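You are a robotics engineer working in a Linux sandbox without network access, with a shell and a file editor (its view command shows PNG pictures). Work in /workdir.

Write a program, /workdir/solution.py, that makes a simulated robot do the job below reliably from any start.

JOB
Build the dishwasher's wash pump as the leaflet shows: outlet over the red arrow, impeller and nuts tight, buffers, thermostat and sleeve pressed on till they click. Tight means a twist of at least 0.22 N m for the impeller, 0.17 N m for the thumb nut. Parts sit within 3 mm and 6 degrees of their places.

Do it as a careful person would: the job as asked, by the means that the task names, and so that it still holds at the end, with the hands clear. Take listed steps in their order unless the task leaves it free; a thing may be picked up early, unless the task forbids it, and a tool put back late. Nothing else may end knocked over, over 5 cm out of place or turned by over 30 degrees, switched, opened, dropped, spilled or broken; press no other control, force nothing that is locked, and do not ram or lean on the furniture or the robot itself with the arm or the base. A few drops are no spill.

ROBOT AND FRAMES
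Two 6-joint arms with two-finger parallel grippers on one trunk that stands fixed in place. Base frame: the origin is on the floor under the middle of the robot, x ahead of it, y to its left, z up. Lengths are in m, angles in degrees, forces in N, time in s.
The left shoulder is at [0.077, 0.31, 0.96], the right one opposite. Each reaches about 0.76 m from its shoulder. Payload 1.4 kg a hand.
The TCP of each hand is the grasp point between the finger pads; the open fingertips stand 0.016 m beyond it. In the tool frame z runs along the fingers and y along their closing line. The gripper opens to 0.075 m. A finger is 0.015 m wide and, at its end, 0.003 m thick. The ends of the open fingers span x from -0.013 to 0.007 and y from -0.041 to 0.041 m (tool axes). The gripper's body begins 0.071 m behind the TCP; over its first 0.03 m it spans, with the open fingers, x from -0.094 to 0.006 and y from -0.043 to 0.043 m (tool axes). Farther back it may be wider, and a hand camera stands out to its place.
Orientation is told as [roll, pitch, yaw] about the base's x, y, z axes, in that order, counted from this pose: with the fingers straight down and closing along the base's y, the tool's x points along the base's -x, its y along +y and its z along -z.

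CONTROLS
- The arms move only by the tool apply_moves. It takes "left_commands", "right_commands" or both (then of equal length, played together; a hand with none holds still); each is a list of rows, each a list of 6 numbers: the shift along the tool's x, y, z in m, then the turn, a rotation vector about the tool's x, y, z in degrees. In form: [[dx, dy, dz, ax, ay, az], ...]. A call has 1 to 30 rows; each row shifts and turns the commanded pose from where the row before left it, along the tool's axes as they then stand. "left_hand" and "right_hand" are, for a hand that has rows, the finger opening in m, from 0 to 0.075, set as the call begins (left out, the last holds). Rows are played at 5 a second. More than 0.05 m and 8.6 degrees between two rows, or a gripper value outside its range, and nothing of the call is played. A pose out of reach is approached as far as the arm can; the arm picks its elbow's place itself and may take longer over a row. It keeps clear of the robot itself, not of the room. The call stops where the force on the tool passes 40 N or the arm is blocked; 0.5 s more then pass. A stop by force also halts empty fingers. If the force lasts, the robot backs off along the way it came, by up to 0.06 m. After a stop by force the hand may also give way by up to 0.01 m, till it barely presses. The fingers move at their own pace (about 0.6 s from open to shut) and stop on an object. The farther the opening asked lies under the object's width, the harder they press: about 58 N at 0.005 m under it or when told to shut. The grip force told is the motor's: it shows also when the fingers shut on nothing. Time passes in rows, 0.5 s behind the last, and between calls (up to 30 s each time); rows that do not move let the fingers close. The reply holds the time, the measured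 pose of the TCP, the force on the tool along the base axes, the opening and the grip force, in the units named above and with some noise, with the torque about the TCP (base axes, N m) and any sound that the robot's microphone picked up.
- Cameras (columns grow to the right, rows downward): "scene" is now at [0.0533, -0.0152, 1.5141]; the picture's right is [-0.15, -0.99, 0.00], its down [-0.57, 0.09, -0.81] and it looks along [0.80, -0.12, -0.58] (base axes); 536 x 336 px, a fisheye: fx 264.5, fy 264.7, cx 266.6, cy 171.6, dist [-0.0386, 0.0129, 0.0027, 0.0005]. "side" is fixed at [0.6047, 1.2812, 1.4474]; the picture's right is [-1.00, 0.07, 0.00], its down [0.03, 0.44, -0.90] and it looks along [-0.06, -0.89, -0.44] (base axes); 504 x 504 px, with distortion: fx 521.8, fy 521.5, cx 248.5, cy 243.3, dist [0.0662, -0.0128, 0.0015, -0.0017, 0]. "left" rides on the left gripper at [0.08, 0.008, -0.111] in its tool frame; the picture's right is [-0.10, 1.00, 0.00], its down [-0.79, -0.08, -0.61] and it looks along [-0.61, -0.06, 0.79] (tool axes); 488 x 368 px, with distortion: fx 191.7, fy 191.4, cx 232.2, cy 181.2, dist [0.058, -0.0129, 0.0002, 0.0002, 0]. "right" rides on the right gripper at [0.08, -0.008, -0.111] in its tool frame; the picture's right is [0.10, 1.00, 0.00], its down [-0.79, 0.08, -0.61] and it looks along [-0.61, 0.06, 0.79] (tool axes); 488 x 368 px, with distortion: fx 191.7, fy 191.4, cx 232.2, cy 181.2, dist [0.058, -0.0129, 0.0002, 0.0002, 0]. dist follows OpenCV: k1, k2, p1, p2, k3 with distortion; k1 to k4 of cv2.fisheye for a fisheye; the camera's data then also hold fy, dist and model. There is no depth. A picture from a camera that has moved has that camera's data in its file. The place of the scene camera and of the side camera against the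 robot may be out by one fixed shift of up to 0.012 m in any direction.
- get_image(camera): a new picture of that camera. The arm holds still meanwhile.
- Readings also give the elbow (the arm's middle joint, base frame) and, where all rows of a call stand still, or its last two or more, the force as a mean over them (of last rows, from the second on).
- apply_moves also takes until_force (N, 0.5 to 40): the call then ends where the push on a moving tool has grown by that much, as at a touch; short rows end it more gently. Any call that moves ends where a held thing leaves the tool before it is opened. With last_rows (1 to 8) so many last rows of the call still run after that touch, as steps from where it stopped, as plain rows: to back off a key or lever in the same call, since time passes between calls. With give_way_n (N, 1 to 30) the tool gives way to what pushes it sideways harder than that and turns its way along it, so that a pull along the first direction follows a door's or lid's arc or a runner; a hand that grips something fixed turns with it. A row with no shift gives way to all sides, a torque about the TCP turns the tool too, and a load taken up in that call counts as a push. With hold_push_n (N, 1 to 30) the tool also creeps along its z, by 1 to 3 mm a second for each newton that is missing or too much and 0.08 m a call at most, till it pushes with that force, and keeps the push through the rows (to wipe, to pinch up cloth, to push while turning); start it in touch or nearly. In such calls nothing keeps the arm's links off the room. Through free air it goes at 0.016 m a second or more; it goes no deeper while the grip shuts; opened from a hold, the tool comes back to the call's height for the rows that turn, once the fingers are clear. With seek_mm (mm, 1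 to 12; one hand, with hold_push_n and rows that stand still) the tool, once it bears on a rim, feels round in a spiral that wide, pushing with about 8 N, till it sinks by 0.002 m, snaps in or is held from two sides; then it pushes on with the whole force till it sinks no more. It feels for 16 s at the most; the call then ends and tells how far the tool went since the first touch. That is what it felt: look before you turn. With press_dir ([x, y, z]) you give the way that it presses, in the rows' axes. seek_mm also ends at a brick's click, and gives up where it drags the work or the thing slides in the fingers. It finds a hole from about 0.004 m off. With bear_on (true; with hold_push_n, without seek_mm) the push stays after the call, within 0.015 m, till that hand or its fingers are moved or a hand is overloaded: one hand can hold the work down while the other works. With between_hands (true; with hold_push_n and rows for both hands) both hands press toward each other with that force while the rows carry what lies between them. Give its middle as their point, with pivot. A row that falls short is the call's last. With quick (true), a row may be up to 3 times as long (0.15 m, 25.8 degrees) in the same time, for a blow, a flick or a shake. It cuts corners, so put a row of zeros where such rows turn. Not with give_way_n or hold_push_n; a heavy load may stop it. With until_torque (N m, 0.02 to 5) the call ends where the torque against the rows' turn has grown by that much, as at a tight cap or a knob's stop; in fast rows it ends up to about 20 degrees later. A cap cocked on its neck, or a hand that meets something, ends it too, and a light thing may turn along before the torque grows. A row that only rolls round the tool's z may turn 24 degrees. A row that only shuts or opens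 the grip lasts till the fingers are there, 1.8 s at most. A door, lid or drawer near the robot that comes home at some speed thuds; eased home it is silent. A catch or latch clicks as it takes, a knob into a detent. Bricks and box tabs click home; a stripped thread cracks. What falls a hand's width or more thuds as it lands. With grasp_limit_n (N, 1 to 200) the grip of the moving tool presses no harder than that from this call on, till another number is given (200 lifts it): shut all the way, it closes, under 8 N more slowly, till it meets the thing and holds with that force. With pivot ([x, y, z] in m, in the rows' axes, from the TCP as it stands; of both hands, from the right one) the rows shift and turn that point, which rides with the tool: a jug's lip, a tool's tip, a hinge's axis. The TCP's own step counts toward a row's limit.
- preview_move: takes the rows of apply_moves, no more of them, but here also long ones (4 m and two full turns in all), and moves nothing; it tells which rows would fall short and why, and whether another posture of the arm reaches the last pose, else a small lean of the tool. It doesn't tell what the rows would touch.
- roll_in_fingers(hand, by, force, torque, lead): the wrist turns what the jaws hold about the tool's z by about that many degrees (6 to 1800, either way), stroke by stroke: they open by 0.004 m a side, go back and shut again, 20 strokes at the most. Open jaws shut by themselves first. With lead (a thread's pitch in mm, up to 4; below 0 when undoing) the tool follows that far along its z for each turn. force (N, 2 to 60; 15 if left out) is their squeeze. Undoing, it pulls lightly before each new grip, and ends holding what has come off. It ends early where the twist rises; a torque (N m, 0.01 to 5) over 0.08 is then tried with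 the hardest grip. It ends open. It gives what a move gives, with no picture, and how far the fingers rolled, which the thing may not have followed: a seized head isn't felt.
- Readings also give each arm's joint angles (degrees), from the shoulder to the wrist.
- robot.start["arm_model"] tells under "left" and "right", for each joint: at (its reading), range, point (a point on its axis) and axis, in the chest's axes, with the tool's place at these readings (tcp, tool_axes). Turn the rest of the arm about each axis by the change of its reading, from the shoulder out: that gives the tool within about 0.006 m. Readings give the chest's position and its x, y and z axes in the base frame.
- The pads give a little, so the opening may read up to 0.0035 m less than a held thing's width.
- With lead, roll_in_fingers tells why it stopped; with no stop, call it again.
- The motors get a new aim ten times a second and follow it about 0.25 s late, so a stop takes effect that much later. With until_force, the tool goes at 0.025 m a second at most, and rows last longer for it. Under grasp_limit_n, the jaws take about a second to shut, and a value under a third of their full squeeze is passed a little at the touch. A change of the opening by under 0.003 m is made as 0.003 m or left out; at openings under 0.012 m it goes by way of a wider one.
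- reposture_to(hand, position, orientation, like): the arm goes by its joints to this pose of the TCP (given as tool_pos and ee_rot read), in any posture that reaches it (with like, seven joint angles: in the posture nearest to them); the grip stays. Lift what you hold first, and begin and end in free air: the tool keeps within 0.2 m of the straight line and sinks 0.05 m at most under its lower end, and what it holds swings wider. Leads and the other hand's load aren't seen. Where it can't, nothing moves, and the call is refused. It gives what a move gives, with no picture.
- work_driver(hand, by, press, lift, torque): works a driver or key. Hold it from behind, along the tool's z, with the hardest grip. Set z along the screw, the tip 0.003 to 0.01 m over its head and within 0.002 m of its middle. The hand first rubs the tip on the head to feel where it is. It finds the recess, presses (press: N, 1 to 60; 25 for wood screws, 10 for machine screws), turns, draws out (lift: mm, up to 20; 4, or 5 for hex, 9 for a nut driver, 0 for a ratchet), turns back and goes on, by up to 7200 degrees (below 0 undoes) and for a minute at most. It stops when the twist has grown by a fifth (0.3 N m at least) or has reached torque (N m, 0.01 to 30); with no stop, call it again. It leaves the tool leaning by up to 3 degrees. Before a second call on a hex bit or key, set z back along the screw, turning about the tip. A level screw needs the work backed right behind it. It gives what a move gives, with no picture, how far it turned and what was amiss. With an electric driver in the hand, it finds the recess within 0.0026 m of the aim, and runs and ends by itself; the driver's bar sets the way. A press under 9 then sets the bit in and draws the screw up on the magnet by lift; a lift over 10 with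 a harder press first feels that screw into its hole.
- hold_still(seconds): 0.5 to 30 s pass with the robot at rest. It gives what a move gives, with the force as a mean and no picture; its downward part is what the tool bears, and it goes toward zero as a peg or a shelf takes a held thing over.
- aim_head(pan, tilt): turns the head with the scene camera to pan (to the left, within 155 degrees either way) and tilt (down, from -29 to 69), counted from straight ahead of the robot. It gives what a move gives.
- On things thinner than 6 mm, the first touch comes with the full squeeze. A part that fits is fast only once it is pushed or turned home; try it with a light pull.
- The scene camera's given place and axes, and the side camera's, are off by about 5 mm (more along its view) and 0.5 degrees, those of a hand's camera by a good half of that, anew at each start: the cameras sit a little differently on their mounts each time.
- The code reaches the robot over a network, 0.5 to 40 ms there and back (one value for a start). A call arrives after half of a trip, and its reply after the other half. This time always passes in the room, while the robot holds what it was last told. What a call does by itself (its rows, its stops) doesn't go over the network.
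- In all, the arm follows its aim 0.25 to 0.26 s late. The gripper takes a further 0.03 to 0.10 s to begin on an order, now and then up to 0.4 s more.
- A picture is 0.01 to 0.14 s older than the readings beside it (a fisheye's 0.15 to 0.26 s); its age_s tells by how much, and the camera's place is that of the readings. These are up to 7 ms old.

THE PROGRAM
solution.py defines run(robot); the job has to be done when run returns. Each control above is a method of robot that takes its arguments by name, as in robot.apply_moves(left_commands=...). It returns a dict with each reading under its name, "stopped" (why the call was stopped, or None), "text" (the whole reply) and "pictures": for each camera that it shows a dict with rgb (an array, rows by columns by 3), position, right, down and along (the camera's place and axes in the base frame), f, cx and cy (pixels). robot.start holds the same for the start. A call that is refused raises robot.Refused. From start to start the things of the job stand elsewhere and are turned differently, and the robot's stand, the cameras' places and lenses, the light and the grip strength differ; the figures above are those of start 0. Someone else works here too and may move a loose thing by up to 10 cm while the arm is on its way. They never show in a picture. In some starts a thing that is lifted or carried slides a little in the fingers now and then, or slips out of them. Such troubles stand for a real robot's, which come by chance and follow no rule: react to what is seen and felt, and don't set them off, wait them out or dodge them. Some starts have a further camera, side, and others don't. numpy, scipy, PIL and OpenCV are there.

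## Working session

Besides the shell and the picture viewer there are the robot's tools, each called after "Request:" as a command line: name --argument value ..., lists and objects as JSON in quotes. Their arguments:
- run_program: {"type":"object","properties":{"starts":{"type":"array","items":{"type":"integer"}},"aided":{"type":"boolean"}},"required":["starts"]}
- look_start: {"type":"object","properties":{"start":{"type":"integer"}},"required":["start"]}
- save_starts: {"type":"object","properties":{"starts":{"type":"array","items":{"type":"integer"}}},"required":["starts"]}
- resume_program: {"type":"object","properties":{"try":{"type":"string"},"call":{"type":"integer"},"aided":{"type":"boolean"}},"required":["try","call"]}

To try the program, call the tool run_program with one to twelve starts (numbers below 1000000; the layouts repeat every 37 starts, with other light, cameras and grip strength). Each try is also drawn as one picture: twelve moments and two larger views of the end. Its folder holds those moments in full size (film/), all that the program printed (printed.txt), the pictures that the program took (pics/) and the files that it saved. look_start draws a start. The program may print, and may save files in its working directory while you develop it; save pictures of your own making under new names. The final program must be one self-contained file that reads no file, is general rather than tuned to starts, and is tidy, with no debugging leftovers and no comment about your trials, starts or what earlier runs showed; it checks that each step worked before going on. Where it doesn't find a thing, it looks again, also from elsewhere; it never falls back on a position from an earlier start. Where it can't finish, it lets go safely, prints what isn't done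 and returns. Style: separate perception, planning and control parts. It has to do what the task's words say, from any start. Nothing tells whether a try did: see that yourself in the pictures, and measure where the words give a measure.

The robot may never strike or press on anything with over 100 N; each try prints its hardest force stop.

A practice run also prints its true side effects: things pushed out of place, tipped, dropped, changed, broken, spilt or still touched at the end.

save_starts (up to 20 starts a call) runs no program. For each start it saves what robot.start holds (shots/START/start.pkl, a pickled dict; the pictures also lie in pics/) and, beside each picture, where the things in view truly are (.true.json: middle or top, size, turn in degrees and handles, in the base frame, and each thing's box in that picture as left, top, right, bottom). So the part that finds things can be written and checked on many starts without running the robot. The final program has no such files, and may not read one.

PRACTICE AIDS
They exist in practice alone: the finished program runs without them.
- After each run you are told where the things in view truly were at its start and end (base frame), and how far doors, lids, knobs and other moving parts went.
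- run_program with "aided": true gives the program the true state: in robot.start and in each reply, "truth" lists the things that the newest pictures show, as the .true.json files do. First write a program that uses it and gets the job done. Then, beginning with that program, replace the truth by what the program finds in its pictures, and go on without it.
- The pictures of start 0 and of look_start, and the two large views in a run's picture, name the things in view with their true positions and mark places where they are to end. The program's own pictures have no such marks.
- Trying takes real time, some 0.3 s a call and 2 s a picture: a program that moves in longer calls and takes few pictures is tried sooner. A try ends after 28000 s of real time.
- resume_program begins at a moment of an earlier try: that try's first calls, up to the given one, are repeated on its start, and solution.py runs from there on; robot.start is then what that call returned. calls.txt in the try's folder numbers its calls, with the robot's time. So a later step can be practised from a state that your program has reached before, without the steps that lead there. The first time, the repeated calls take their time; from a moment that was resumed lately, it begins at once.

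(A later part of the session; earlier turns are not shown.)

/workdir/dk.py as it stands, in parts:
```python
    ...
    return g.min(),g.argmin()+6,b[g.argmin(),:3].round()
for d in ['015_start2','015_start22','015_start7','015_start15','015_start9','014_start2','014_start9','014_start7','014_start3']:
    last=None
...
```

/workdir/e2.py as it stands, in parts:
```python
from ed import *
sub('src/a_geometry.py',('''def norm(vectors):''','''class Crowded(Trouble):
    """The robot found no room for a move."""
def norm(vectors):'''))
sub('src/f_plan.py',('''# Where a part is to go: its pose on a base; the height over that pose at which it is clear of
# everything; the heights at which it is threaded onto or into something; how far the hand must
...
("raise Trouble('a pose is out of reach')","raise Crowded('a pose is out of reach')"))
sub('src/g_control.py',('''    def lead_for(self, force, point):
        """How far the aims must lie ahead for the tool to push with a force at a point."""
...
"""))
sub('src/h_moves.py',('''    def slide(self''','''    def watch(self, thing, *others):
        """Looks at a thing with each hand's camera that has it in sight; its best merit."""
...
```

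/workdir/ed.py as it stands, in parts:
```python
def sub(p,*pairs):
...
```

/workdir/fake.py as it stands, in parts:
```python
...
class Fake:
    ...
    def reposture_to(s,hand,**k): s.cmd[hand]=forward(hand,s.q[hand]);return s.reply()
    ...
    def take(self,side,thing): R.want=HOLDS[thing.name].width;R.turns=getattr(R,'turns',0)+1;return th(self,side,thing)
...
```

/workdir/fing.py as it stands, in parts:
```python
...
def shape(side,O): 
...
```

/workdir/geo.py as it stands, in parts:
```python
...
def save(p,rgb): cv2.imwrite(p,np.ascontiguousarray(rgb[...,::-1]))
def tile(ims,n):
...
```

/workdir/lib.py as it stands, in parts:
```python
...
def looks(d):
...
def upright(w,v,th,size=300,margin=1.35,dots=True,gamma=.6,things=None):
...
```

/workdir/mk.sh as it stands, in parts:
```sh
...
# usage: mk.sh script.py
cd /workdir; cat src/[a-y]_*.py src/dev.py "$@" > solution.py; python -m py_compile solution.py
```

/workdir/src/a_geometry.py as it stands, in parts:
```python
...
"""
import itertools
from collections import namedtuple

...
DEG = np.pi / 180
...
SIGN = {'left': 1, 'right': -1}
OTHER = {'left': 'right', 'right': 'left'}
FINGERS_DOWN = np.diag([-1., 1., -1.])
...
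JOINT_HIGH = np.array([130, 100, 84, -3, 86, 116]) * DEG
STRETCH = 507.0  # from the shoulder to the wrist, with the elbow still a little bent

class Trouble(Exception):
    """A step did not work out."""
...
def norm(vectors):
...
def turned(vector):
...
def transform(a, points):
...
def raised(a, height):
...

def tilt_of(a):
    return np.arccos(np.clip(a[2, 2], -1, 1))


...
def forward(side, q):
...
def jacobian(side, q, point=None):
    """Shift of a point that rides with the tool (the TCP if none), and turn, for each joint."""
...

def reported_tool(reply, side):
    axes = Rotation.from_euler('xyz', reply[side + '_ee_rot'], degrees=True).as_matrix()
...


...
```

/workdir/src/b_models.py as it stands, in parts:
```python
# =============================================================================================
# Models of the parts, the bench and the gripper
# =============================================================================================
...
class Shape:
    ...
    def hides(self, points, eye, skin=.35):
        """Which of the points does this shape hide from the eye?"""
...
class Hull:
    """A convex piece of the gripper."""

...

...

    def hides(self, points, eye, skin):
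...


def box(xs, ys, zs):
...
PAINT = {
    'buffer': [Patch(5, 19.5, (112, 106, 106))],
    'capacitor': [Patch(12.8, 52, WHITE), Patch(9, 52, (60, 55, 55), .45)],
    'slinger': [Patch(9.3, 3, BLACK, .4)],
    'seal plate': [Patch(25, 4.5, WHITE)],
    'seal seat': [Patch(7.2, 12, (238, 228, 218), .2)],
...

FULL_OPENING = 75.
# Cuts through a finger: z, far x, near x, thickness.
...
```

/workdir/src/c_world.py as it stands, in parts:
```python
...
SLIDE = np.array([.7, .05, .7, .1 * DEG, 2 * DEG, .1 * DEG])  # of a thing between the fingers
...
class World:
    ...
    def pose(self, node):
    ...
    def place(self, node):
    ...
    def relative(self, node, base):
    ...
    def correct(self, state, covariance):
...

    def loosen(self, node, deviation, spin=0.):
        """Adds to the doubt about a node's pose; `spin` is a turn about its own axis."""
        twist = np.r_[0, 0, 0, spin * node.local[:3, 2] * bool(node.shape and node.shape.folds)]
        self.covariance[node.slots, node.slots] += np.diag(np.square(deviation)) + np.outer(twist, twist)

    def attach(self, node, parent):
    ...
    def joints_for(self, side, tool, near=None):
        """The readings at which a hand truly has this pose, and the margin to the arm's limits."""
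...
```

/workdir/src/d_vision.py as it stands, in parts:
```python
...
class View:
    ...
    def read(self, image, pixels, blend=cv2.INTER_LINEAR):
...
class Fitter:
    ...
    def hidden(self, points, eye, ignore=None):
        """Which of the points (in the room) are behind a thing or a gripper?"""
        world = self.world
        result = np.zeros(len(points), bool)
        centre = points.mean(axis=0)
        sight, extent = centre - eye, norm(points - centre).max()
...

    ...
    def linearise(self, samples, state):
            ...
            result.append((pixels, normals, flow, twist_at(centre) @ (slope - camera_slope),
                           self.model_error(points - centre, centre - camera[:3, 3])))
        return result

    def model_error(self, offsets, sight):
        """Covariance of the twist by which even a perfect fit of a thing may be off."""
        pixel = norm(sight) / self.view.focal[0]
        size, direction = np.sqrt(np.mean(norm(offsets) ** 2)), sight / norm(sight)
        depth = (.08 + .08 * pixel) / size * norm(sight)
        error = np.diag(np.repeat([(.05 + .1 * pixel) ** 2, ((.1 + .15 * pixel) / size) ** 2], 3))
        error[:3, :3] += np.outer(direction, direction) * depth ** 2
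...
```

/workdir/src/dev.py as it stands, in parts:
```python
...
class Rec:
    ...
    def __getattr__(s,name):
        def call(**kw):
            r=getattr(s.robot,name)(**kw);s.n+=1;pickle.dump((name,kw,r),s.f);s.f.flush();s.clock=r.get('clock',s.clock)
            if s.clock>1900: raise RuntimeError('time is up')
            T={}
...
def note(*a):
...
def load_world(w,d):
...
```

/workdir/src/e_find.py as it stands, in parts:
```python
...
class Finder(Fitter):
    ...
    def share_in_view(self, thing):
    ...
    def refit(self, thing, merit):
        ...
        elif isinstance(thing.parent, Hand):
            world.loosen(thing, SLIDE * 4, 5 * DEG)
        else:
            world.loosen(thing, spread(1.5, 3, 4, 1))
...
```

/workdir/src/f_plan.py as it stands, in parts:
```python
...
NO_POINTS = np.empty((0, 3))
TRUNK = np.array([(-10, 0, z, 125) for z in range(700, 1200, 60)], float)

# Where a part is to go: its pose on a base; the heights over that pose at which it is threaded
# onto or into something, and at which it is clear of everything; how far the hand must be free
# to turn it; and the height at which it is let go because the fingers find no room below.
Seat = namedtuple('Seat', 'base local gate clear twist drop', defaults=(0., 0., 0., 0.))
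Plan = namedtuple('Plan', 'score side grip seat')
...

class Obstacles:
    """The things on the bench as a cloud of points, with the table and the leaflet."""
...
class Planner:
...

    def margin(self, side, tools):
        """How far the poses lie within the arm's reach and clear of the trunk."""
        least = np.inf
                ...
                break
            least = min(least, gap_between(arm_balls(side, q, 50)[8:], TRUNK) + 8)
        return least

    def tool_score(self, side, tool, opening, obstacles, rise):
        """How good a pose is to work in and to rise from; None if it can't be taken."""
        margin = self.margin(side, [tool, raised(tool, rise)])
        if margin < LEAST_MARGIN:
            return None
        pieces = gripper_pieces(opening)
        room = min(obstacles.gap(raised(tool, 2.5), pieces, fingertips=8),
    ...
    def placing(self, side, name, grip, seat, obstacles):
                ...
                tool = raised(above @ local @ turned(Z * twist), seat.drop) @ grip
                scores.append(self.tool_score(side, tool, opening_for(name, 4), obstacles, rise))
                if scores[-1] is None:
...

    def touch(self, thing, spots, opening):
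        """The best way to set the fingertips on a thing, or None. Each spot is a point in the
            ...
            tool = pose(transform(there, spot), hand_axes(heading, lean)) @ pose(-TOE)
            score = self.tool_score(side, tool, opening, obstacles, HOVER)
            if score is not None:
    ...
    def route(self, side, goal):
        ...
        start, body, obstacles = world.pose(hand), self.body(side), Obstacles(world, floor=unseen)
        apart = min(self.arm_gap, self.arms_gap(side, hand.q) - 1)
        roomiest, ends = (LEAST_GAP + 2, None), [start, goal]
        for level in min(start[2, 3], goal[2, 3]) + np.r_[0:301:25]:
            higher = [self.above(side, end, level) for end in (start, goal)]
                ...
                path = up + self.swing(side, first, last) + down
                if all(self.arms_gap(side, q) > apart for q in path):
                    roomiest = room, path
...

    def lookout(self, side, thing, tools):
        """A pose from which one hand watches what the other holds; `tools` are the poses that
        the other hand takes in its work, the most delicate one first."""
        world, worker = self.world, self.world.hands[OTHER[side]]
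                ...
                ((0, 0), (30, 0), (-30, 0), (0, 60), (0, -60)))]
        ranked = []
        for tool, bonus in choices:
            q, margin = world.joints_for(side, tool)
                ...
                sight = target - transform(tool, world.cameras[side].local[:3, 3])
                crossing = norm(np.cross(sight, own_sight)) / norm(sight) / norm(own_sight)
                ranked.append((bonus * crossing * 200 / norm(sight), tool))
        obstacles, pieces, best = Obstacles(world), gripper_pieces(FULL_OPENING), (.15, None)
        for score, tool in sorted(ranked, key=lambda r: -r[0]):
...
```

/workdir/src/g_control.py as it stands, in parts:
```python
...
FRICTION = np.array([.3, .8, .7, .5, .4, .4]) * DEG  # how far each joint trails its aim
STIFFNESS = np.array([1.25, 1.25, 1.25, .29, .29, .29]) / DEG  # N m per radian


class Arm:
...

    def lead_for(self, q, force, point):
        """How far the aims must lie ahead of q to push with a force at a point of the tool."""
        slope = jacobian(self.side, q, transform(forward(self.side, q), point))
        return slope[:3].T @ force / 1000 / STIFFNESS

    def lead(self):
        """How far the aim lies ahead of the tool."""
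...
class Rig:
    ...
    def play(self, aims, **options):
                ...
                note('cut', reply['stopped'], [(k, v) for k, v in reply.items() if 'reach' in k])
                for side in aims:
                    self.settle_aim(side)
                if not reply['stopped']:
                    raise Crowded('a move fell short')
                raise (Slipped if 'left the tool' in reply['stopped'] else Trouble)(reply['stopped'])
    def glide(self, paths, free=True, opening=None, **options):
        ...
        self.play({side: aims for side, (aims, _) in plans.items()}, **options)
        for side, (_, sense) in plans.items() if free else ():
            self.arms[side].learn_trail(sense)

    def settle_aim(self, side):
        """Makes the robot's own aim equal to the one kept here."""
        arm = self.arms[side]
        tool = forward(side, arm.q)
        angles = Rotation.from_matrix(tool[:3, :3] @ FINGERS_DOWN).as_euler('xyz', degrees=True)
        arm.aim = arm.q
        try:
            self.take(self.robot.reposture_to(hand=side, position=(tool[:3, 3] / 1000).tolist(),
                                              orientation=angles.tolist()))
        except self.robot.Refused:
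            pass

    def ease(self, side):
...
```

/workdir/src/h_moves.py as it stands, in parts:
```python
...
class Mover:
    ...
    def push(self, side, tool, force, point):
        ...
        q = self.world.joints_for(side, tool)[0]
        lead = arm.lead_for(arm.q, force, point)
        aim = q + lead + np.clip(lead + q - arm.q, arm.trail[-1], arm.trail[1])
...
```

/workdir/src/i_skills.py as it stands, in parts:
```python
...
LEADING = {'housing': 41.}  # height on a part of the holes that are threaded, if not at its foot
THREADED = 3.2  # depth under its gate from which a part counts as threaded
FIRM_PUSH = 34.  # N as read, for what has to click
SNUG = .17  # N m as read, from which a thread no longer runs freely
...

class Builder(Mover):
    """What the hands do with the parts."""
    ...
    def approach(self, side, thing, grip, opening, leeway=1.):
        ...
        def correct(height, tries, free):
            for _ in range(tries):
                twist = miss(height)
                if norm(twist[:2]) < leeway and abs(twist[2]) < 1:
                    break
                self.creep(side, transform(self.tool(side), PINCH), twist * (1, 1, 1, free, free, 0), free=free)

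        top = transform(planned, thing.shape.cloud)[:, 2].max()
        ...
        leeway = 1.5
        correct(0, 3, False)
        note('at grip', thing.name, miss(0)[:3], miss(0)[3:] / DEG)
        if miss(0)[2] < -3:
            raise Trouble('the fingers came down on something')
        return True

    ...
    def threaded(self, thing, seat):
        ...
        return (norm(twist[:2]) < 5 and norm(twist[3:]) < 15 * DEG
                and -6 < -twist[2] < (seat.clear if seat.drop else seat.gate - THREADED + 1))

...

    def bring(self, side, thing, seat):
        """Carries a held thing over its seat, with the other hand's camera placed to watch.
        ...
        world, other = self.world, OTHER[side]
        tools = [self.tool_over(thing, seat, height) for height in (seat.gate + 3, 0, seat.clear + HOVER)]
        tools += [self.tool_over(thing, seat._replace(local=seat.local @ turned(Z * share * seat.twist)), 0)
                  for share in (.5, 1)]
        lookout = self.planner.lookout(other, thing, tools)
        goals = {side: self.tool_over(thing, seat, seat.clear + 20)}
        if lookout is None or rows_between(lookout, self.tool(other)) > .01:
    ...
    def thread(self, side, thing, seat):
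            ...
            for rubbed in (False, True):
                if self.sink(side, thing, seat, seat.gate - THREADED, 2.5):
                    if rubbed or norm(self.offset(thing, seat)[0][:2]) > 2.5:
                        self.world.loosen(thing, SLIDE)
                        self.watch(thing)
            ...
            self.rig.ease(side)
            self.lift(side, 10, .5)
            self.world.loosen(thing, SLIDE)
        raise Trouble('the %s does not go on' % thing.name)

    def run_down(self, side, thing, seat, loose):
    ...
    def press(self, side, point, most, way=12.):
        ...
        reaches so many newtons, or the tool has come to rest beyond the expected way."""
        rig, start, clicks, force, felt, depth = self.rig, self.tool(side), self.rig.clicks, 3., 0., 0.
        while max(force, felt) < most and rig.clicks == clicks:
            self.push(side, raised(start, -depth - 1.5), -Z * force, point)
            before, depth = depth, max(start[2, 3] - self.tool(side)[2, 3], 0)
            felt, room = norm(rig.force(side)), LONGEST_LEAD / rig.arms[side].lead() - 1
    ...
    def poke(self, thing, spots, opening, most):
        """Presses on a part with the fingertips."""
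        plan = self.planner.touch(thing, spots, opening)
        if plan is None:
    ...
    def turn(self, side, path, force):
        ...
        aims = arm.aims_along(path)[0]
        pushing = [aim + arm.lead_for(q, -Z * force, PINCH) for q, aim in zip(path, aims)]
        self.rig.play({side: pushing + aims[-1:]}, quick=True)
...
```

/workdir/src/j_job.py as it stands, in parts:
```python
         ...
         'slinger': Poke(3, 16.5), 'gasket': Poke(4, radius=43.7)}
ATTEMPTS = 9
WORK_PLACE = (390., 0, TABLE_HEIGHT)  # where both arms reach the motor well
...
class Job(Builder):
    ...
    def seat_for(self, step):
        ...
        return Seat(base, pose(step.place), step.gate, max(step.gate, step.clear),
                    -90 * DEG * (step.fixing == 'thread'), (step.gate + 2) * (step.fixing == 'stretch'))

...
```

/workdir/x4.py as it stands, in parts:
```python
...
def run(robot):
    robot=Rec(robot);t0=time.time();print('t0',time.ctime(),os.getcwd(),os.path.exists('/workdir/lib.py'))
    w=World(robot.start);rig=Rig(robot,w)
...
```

```bash
cd /workdir && cp -r src src_old3 && cat > /tmp/e1.py <<'E'
exec(open('/workdir/ed.py').read())
# ---- geometry
sub('src/a_geometry.py',
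("""STRETCH = 507.0""","""STIFFNESS = np.array([1.25, 1.25, 1.25, .29, .29, .29]) / DEG  # N m per radian
STRETCH = 507.0"""),
("""def reported_tool(reply, side):""",'''def lead_for(side, q, force, point):
    """How far the joints' aims must lie ahead of q to push with a force at a point of the tool."""
    slope = jacobian(side, q, transform(forward(side, q), point))
    return slope[:3].T @ force / 1000 / STIFFNESS


def reported_tool(reply, side):'''))
sub('src/b_models.py',
("""FULL_OPENING = 75.""","""TRUNK = np.array([(-10, 0, z, 125) for z in range(700, 1200, 60)], float)  # balls
DECK = box((-155, 155), (-430, 430), (795, 862))  # the robot's shelf under its shoulders
FULL_OPENING = 75."""),
("A convex piece of the gripper.","A convex piece of the robot."),
("Models of the parts, the bench and the gripper","Models of the parts, the bench and the robot"))
sub('src/c_world.py',
('''    def loosen(self, node, deviation, spin=0.):
        """Adds to the doubt about a node's pose; `spin` is a turn about its own axis."""
        twist = np.r_[0, 0, 0, spin * node.local[:3, 2] * bool(node.shape and node.shape.folds)]
        self.covariance[node.slots, node.slots] += np.diag(np.square(deviation)) + np.outer(twist, twist)
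''','''    def loosen(self, node, deviation, spin=0., shift=(0, 0, 0)):
        """Adds to the doubt about a node's pose, also about its own axis and along a shift."""
        turn = spin * node.local[:3, 2] * bool(node.shape and node.shape.folds)
        twists = np.r_[np.diag(deviation), [[0, 0, 0, *turn], [*shift, 0, 0, 0]]]
        self.covariance[node.slots, node.slots] += twists.T @ twists
'''))
sub('src/d_vision.py',
('''        """Which of the points (in the room) are behind a thing or a gripper?"""
        world = self.world
        result = np.zeros(len(points), bool)
''','''        """Which of the points (in the room) are behind a thing, a gripper or the robot's deck?"""
        world = self.world
        result = DECK.hides(points, eye, 0)
'''),
('''                           self.model_error(points - centre, centre - camera[:3, 3])))''',
'''                           self.model_error(thing, points - centre, centre - camera[:3, 3])))'''),
('''    def model_error(self, offsets, sight):
        """Covariance of the twist by which even a perfect fit of a thing may be off."""''',
'''    def model_error(self, thing, offsets, sight):
        """Covariance of the twist by which even a perfect fit of a thing may be off. The depth
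        is worst for a part between the camera's own fingers, which hide its sides."""'''),
('''        depth = (.08 + .08 * pixel) / size * norm(sight)
''','''        gripped = thing.name in PAINT and thing.parent is self.view.camera.parent
        depth = (.08 + .08 * pixel) / size * norm(sight) * (3 if gripped else 1)
'''))
sub('src/e_find.py',
('''            world.loosen(thing, SLIDE * 4, 5 * DEG)
''','''            sight = thing.local[:3, 3] - world.cameras[thing.parent.side].local[:3, 3]
            depth = 5 * (thing.parent is not self.view.camera.parent)
            world.loosen(thing, SLIDE * 4, 5 * DEG, depth * sight / norm(sight))
'''))
# ---- planning
sub('src/f_plan.py',
("TRUNK = np.array([(-10, 0, z, 125) for z in range(700, 1200, 60)], float)\n",""),
("""# to turn it; and the height at which it is let go because the fingers find no room below.
Seat = namedtuple('Seat', 'base local gate clear twist drop', defaults=(0., 0., 0., 0.))""",
"""# to turn it; the height at which it is let go because the fingers find no room below; and how
# hard it is pushed (N).
Seat = namedtuple('Seat', 'base local gate clear twist drop push', defaults=(0., 0., 0., 0., 0.))"""),
('''class Obstacles:''','''def body_gap(side, q):
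    """How far a forearm and its hand stay clear of the robot's trunk and deck."""
    balls = arm_balls(side, q, 50)[8:]
    nearest = np.clip(balls[:, :3], DECK.corners.min(axis=0), DECK.corners.max(axis=0))
    return min(gap_between(balls, TRUNK) + 8, np.min(norm(balls[:, :3] - nearest) - balls[:, 3]) - 2)


def pushing_aim(side, q, push):
    """The aim of an arm that pushes down with so many newtons; it, too, must be a free pose."""
    return q + lead_for(side, q, -Z * push, PINCH)


class Obstacles:'''),
('''    def margin(self, side, tools):
        """How far the poses lie within the arm's reach and clear of the trunk."""''',
'''    def margin(self, side, tools):
        """How far the poses lie within the arm's reach and clear of the robot's body."""'''),
("least = min(least, gap_between(arm_balls(side, q, 50)[8:], TRUNK) + 8)","least = min(least, body_gap(side, q))"),
('''    def tool_score(self, side, tool, opening, obstacles, rise):
        """How good a pose is to work in and to rise from; None if it can't be taken."""
        margin = self.margin(side, [tool, raised(tool, rise)])
        if margin < LEAST_MARGIN:
            return None
''','''    def tool_score(self, side, tool, opening, obstacles, rise, push=0.):
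        """How good a pose is to work and push in and to rise from; None if it can't be taken."""
        margin = self.margin(side, [tool, raised(tool, rise)])
        if push and margin >= LEAST_MARGIN:
            margin = min(margin, body_gap(side, pushing_aim(side, self.world.joints_for(side, tool)[0], push)) + 4)
        if margin < LEAST_MARGIN:
            return None
'''),
("opening_for(name, 4), obstacles, rise))","opening_for(name, 4), obstacles, rise, seat.push))"),
("def touch(self, thing, spots, opening):","def touch(self, thing, spots, opening, push):"),
("score = self.tool_score(side, tool, opening, obstacles, HOVER)","score = self.tool_score(side, tool, opening, obstacles, HOVER, push)"),
('''        apart = min(self.arm_gap, self.arms_gap(side, hand.q) - 1)
''','''        apart = min(self.arm_gap, self.arms_gap(side, hand.q) - 1)
        off_body = min(0, body_gap(side, hand.q) - 1)
'''),
("if all(self.arms_gap(side, q) > apart for q in path):","if all(self.arms_gap(side, q) > apart and body_gap(side, q) > off_body for q in path):"),
('''    def lookout(self, side, thing, tools):
        """A pose from which one hand watches what the other holds; `tools` are the poses that
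        the other hand takes in its work, the most delicate one first."""''',
'''    def lookout(self, side, thing, tools, elsewhere=False):
        """A pose from which one hand watches what the other holds, if asked not from where it is.
        `tools` are the poses that the other hand takes in its work, the most delicate one first."""'''),
('''        ranked = []
        for tool, bonus in choices:''','''        ranked, sight_now = [], target - world.place(world.cameras[side])
        for tool, bonus in choices:'''),
('''                crossing = norm(np.cross(sight, own_sight)) / norm(sight) / norm(own_sight)
                ranked.append((bonus * crossing * 200 / norm(sight), tool))
''','''                if not elsewhere or sine_between(sight, sight_now) > .35:
                    ranked.append((bonus * sine_between(sight, own_sight) * 200 / norm(sight), tool))
'''))
sub('src/a_geometry.py',('''def tilt_of(a):''','''def sine_between(a, b):
    return norm(np.cross(a, b)) / norm(a) / norm(b)


def tilt_of(a):'''))
# ---- control
sub('src/g_control.py',
("STIFFNESS = np.array([1.25, 1.25, 1.25, .29, .29, .29]) / DEG  # N m per radian\n","ASTRAY = 2.2 * DEG  # a joint that trails so much farther in free air follows another aim\n"),
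('''    def lead_for(self, q, force, point):
        """How far the aims must lie ahead of q to push with a force at a point of the tool."""
        slope = jacobian(self.side, q, transform(forward(self.side, q), point))
        return slope[:3].T @ force / 1000 / STIFFNESS

''','''    def astray(self):
        lag = self.aim - self.q
        return abs(lag - np.clip(lag, self.trail[-1], self.trail[1])).max() > ASTRAY

'''),
('''                for side in aims:
                    self.settle_aim(side)
''','''                for side in aims:
                    self.arms[side].aim = self.arms[side].q
                    self.settle_aim(side)
'''),
('''        for side, (_, sense) in plans.items() if free else ():
            self.arms[side].learn_trail(sense)
''','''        for side, (_, sense) in plans.items() if free else ():
            arm = self.arms[side]
            if arm.astray():
                note('astray', side, (arm.aim - arm.q) / DEG)
                self.settle_aim(side)
                self.play({side: arm.aims_along([(arm.q + paths[side][-1]) / 2, paths[side][-1]])[0]})
            else:
                arm.learn_trail(sense)
'''),
('''        tool = forward(side, arm.q)
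        angles = Rotation.from_matrix(tool[:3, :3] @ FINGERS_DOWN).as_euler('xyz', degrees=True)
        arm.aim = arm.q
        try:
            self.take(self.robot.reposture_to(hand=side, position=(tool[:3, 3] / 1000).tolist(),
                                              orientation=angles.tolist()))
        except self.robot.Refused:
            pass
''','''        q, tool = arm.q, forward(side, arm.q)
        angles = Rotation.from_matrix(tool[:3, :3] @ FINGERS_DOWN).as_euler('xyz', degrees=True)
        with contextlib.suppress(self.robot.Refused):
            self.take(self.robot.reposture_to(hand=side, position=(tool[:3, 3] / 1000).tolist(),
                                              orientation=angles.tolist()))
            arm.aim = q
'''))
sub('src/a_geometry.py',("import itertools\n","import contextlib\nimport itertools\n"))
sub('src/h_moves.py',("lead = arm.lead_for(arm.q, force, point)","lead = lead_for(side, arm.q, force, point)"))
sub('src/i_skills.py',
("arm.lead_for(q, -Z * force, PINCH)","lead_for(side, q, -Z * force, PINCH)"),
("THREADED = 3.2  # depth under its gate from which a part counts as threaded\n",""),
('''class Builder(Mover):''','''def threading_height(seat):
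    """The height under which a part counts as threaded; a long way down is tried out farther."""
    return seat.gate - (3.2 if seat.gate < 25 else 9)


class Builder(Mover):'''),
("seat.gate - THREADED + 1","threading_height(seat) + 1"),
('''            for _ in range(tries):
                twist = miss(height)
                if norm(twist[:2]) < leeway and abs(twist[2]) < 1:
                    break
                self.creep(side, transform(self.tool(side), PINCH), twist * (1, 1, 1, free, free, 0), free=free)
''','''            urge = np.zeros(6)
            for _ in range(tries):
                twist = miss(height) * (1, 1, 1, free, free, 0)
                if norm(twist[:2]) < leeway and abs(twist[2]) < 1:
                    break
                self.creep(side, transform(self.tool(side), PINCH), twist + urge, free=free)
                stuck = abs(miss(height)) > .7 * abs(twist)
                urge[:3] = np.clip((urge + .7 * miss(height)) * stuck * (not free), -6, 6)[:3]
'''),
('''        correct(0, 3, False)
        note('at grip', thing.name, miss(0)[:3], miss(0)[3:] / DEG)
        if miss(0)[2] < -3:
            raise Trouble('the fingers came down on something')
''','''        correct(0, 4, False)
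        note('at grip', thing.name, miss(0)[:3], miss(0)[3:] / DEG)
        if miss(0)[2] < -3 or norm(miss(0)[:2]) > 3.5:
            raise Trouble('the fingers do not get to the %s' % thing.name)
'''),
('''    def bring(self, side, thing, seat):''','''    def lookout_for(self, side, thing, seat, elsewhere=False):
        """Where the other hand can watch a held thing go onto its seat; None if nowhere."""
        tools = [self.tool_over(thing, seat, height) for height in (seat.gate + 3, 0, seat.clear + HOVER)]
        tools += [self.tool_over(thing, seat._replace(local=seat.local @ turned(Z * share * seat.twist)), 0)
                  for share in (.5, 1)]
        return self.planner.lookout(OTHER[side], thing, tools, elsewhere)

    def bring(self, side, thing, seat):'''),
('''        tools = [self.tool_over(thing, seat, height) for height in (seat.gate + 3, 0, seat.clear + HOVER)]
        tools += [self.tool_over(thing, seat._replace(local=seat.local @ turned(Z * share * seat.twist)), 0)
                  for share in (.5, 1)]
        lookout = self.planner.lookout(other, thing, tools)
''','''        lookout = self.lookout_for(side, thing, seat)
'''),
('''                if self.sink(side, thing, seat, seat.gate - THREADED, 2.5):
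                    if rubbed or norm(self.offset(thing, seat)[0][:2]) > 2.5:
''','''                if (self.sink(side, thing, seat, seat.gate - 3.2, 2.5)
                        and self.sink(side, thing, seat, threading_height(seat), 5)):
                    if rubbed or norm(self.offset(thing, seat)[0][:2]) > 2.5:
'''),
('''            self.lift(side, 10, .5)
            self.world.loosen(thing, SLIDE)
        raise Trouble('the %s does not go on' % thing.name)
''','''            self.lift(side, max(seat.gate + 10 - self.height(thing, seat), 10), .5)
            self.look_anew(side, thing, seat)
        raise Trouble('the %s does not go on' % thing.name)

    def look_anew(self, side, thing, seat):
        """Doubts how a thing sits in the fingers, and has the other hand look from a new side."""
        self.world.loosen(thing, SLIDE * 3)
        self.watch(thing)
        lookout = self.lookout_for(side, thing, seat, elsewhere=True)
        path = None if lookout is None else self.planner.route(OTHER[side], lookout)
        if path is not None:
            self.rig.glide({OTHER[side]: path})
            self.watch(thing)
'''),
('''        rig, start, clicks, force, felt, depth = self.rig, self.tool(side), self.rig.clicks, 3., 0., 0.
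''','''        rig, start, clicks, force, felt, depth = self.rig, self.tool(side), self.rig.clicks, 3., 0., 0.
        if self.planner.arms_gap(side, pushing_aim(side, rig.arms[side].q, most)) < 2 * ARM_GAP + 10:
            self.park(OTHER[side])
'''),
("plan = self.planner.touch(thing, spots, opening)","plan = self.planner.touch(thing, spots, opening, most)"),
)
sub('src/j_job.py',
("(step.gate + 2) * (step.fixing == 'stretch'))","(step.gate + 2) * (step.fixing == 'stretch'),\n                    FIRM_PUSH * (step.fixing in ('click', 'push')))"),
("ATTEMPTS = 9","ATTEMPTS = 12"))
sub('src/dev.py',("s.clock>1900","s.clock>2700"))
E
python /tmp/e1.py && ./mk.sh x7.py && cat pl1.py | head -40; cat fake.py | head -60
```

```text
from lib import *
def virtual(m,shift):
    w=World(start(0));
    for s in SIGN: w.joints_moved(s,solve_joints(s,pose((250,600*SIGN[s],1000),hand_axes(40*DEG*SIGN[s],15*DEG)))[0],np.zeros(6),75)
    w.put(w.bench,None,pose((*m,740)),np.zeros(6))
    for t in w.trays: w.put(t,w.bench,pose(TRAYS[t.name]),np.zeros(6))
    w.put(w.motor,w.bench,pose((*shift,0)),np.zeros(6))
    N={'buffer':[(-50,-310),(-125,-390)],'capacitor':[(-52,-202)],'slinger':[(-125,380)],'seal plate':[(68,345)],'seal seat':[(-125,330)],'spring seal':[(-125,278)],'impeller':[(-112,210)],'gasket':[(88,218)],'heater tube':[(-47,360)],'guide ring':[(-32,255)],'housing':[(68,-240.5)],'nut':[(-125,-220),(-125,-270),(-96,-485)],'sleeve':[(98,-378)],'thermostat':[(-22,-254)],'clamp ring':[(18,-375)]}
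    for t in w.parts:
        w.put(t,w.bench,pose((*N[t.name].pop(),4))@(resting_ways(t.name)[0][2 if t.name=='thermostat' else 0]),np.zeros(6))
    return w
S=[('buffer',(*PINS[0],8.3),(12.4,),0),('buffer',(*PINS[1],8.3),(12.4,),0),('capacitor',(*CUP,8.3),(22,),0),('slinger',(0,0,52),(51,),0),('seal plate',(0,0,62),(66,),0),('seal seat',(0,0,66.5),(36,),0),('spring seal',(0,0,78.5),(25,),0),('impeller',(0,0,92),(11,),-90),('gasket',(0,0,76.5),(30,),0),('heater tube',(0,0,66.5),(40,),0),('guide ring',(0,0,94.5),(15,),0),('housing',(0,0,70.5),(45,),0)]+[('nut',(*p,118),(10,),-90) for p in STUDS]+[('thermostat',(*SOCKET,123.6),(9,),0),('sleeve',(0,0,118),(27,),0),('clamp ring',(0,0,122),(36,),0)]
if __name__=='__main__':
  for m,sh in eval(sys.argv[1]):
    w=virtual(m,sh);P=Planner(w);out=[];t0=time.time()
    for n,p,g,tw in S:
        t=[t for t in w.parts if t.name==n and t.parent is w.bench][0];seat=Seat(w.motor,pose(p),g,tw*DEG)
        pl=P.transfer(t,w.pose(t),seat);txt=n[:6]+':'
        if not pl:
            d=P.detour(t,seat)
            if d:
                w.put(t,w.bench,d.seat.local,np.zeros(6));pl=P.transfer(t,w.pose(t),seat);txt+=f'via({d.side[0]},{w.place(t)[0]:.0f},{w.place(t)[1]:.0f})'
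        if pl:
            T=w.pose(w.motor)@pl.seat.local@pl.grip;txt+=f'{pl.side[0]} s{pl.score:.0f} l{np.arccos(-T[2,2])/DEG:.0f} h{bearing(T[:3,1])/DEG-90:.0f}'
        else: txt+='NONE'
        out.append(txt);w.put(t,w.motor,pose(p),np.zeros(6))
    print(m,sh,round(time.time()-t0),' | '.join(out),flush=True)
# kinematic stand-in: no pictures, no contacts
from lib import *
import lib,pl1
class Fake:
    class Refused(Exception): pass
    def __init__(s):
        s.start=start(0);s.q={h:reported_joints(s.start,h) for h in SIGN};s.cmd={h:forward(h,s.q[h]) for h in SIGN};s.o={h:75 for h in SIGN};s.t=0;s.want=20;s.pics=0
    def reply(s):
        r={'stopped':None,'text':'','clock':s.t}
        for h,g in SIGN.items():
            T=forward(h,s.q[h]);q=s.q[h]/DEG
            r.update({h+'_tool_pos':T[:3,3]/1000,h+'_ee_rot':Rotation.from_matrix(T[:3,:3]@FINGERS_DOWN).as_euler('xyz',degrees=True),h+'_joint angles':[-g*q[0],q[1],0,q[2]+90,q[3]+90,g*q[4]+90,g*q[5]],h+'_grip_width':s.o[h]/1000,h+'_finger_force':0,h+'_ft_force':[0,0,0],h+'_torque':[0,0,.4]})
        return r
    def apply_moves(s,**k):
        n=0
        for h in SIGN:
            for row in k.get(h+'_commands',[]):
                s.cmd[h]=s.cmd[h]@pose(np.array(row[:3])*1000,rotation(np.array(row[3:])*DEG));a=solve_joints(h,s.cmd[h])[0];s.q[h]=np.clip(s.q[h],a-FRICTION,a+FRICTION);n=len(k[h+'_commands'])
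            if h+'_hand' in k: s.o[h]=k[h+'_hand']*1000 or s.want
        s.t+=n*.2+.5;return s.reply()
    def get_image(s,**k): return {"pictures":s.start["pictures"]}
    def reposture_to(s,hand,**k): s.cmd[hand]=forward(hand,s.q[hand]);return s.reply()
    def hold_still(s,**k): return s.reply()
def setup(G,m,sh):
    R=Fake();M=G['Mover'];th=G['Builder'].take_hold
    def find_bench(self):
        v=pl1.virtual(m,sh);w=self.world;load_world(w,dump_world(v));w.covariance*=1e-4;w.covariance+=np.eye(len(w.state))*1e-10
        for h in SIGN: R.q[h]=w.hands[h].q;R.cmd[h]=forward(h,R.q[h]);self.rig.arms[h].aim=R.q[h]
        self.rig.take(R.reply())
    def look(self,side,*wanted,seek=False): R.pics+=1;return {t:.7 for t in wanted}
    def take(self,side,thing): R.want=HOLDS[thing.name].width;R.turns=getattr(R,'turns',0)+1;return th(self,side,thing)
    pr=G['Builder'].press
    def press(self,side,point,most,*a):
        t=self.tool(side);pr(self,side,point,4);self.rig.clicks+=most>30;self.slide(side,t)
    lg=G['Builder'].let_go
    def let_go(self,side,thing,seat):
        lg(self,side,thing,seat)
        if seat.gate: thing.local=self.as_turned(thing,seat).local;self.world.known={}
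    pk=G['Builder'].pick
    def pick(self,*a): R.t0=getattr(R,'turns',0);return pk(self,*a)
    G['Builder'].pick=pick;G['Builder'].press=press;G['Builder'].let_go=let_go;G['Rig'].twist=lambda self,side:.45*(R.turns-getattr(R,'t0',0)>2);M.find_motor=lambda self:None
    M.find_bench=find_bench;M.look=look;G['Builder'].take_hold=take
    return R
if __name__=='__main__':
    exec(open(sys.argv[1]).read(),lib.__dict__);R=setup(lib.__dict__,eval(sys.argv[2]),(0,0));os.chdir('/workdir/tmp/start999');lib.run(R);print(R.t,R.pics)
```

```bash
cd /workdir && export OMP_NUM_THREADS=1 OPENBLAS_NUM_THREADS=1 && cat > /tmp/sides.py <<'E'
exec(open('/workdir/lib.py').read())
ims=[];best={}
for d in ('015_start15','015_start9'):
    for k,w,v,wanted,a,b in looks(d):
        if not wanted: continue
        load_world(w,b);th=wanted[0]
        if th.parent is None or th.name not in ('buffer','capacitor','slinger','seal seat','spring seal','impeller','nut','sleeve','guide ring'): continue
        cam=[c for c in SIGN if w.cameras[c] is v().camera][0] if False else None
        V=v();C=w.relative(V.camera,th)[:3,3];el=np.arctan2(C[2],norm(C[:2]))/DEG
        s=-el-norm(C)/6+ 30*Finder(w,V).share_in_view(th)
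        key=(th.name,d)
        if key not in best or s>best[key][0]: best[key]=(s,upright(w,V,th,200,1.2,False,1.))
for key in sorted(best):
    im=best[key][1];cv2.putText(im,key[0],(3,14),0,.5,(255,255,0));ims.append(im)
save('v/a.png',tile(ims,6))
E
timeout 550 python /tmp/sides.py
```

```text
(no output)
```

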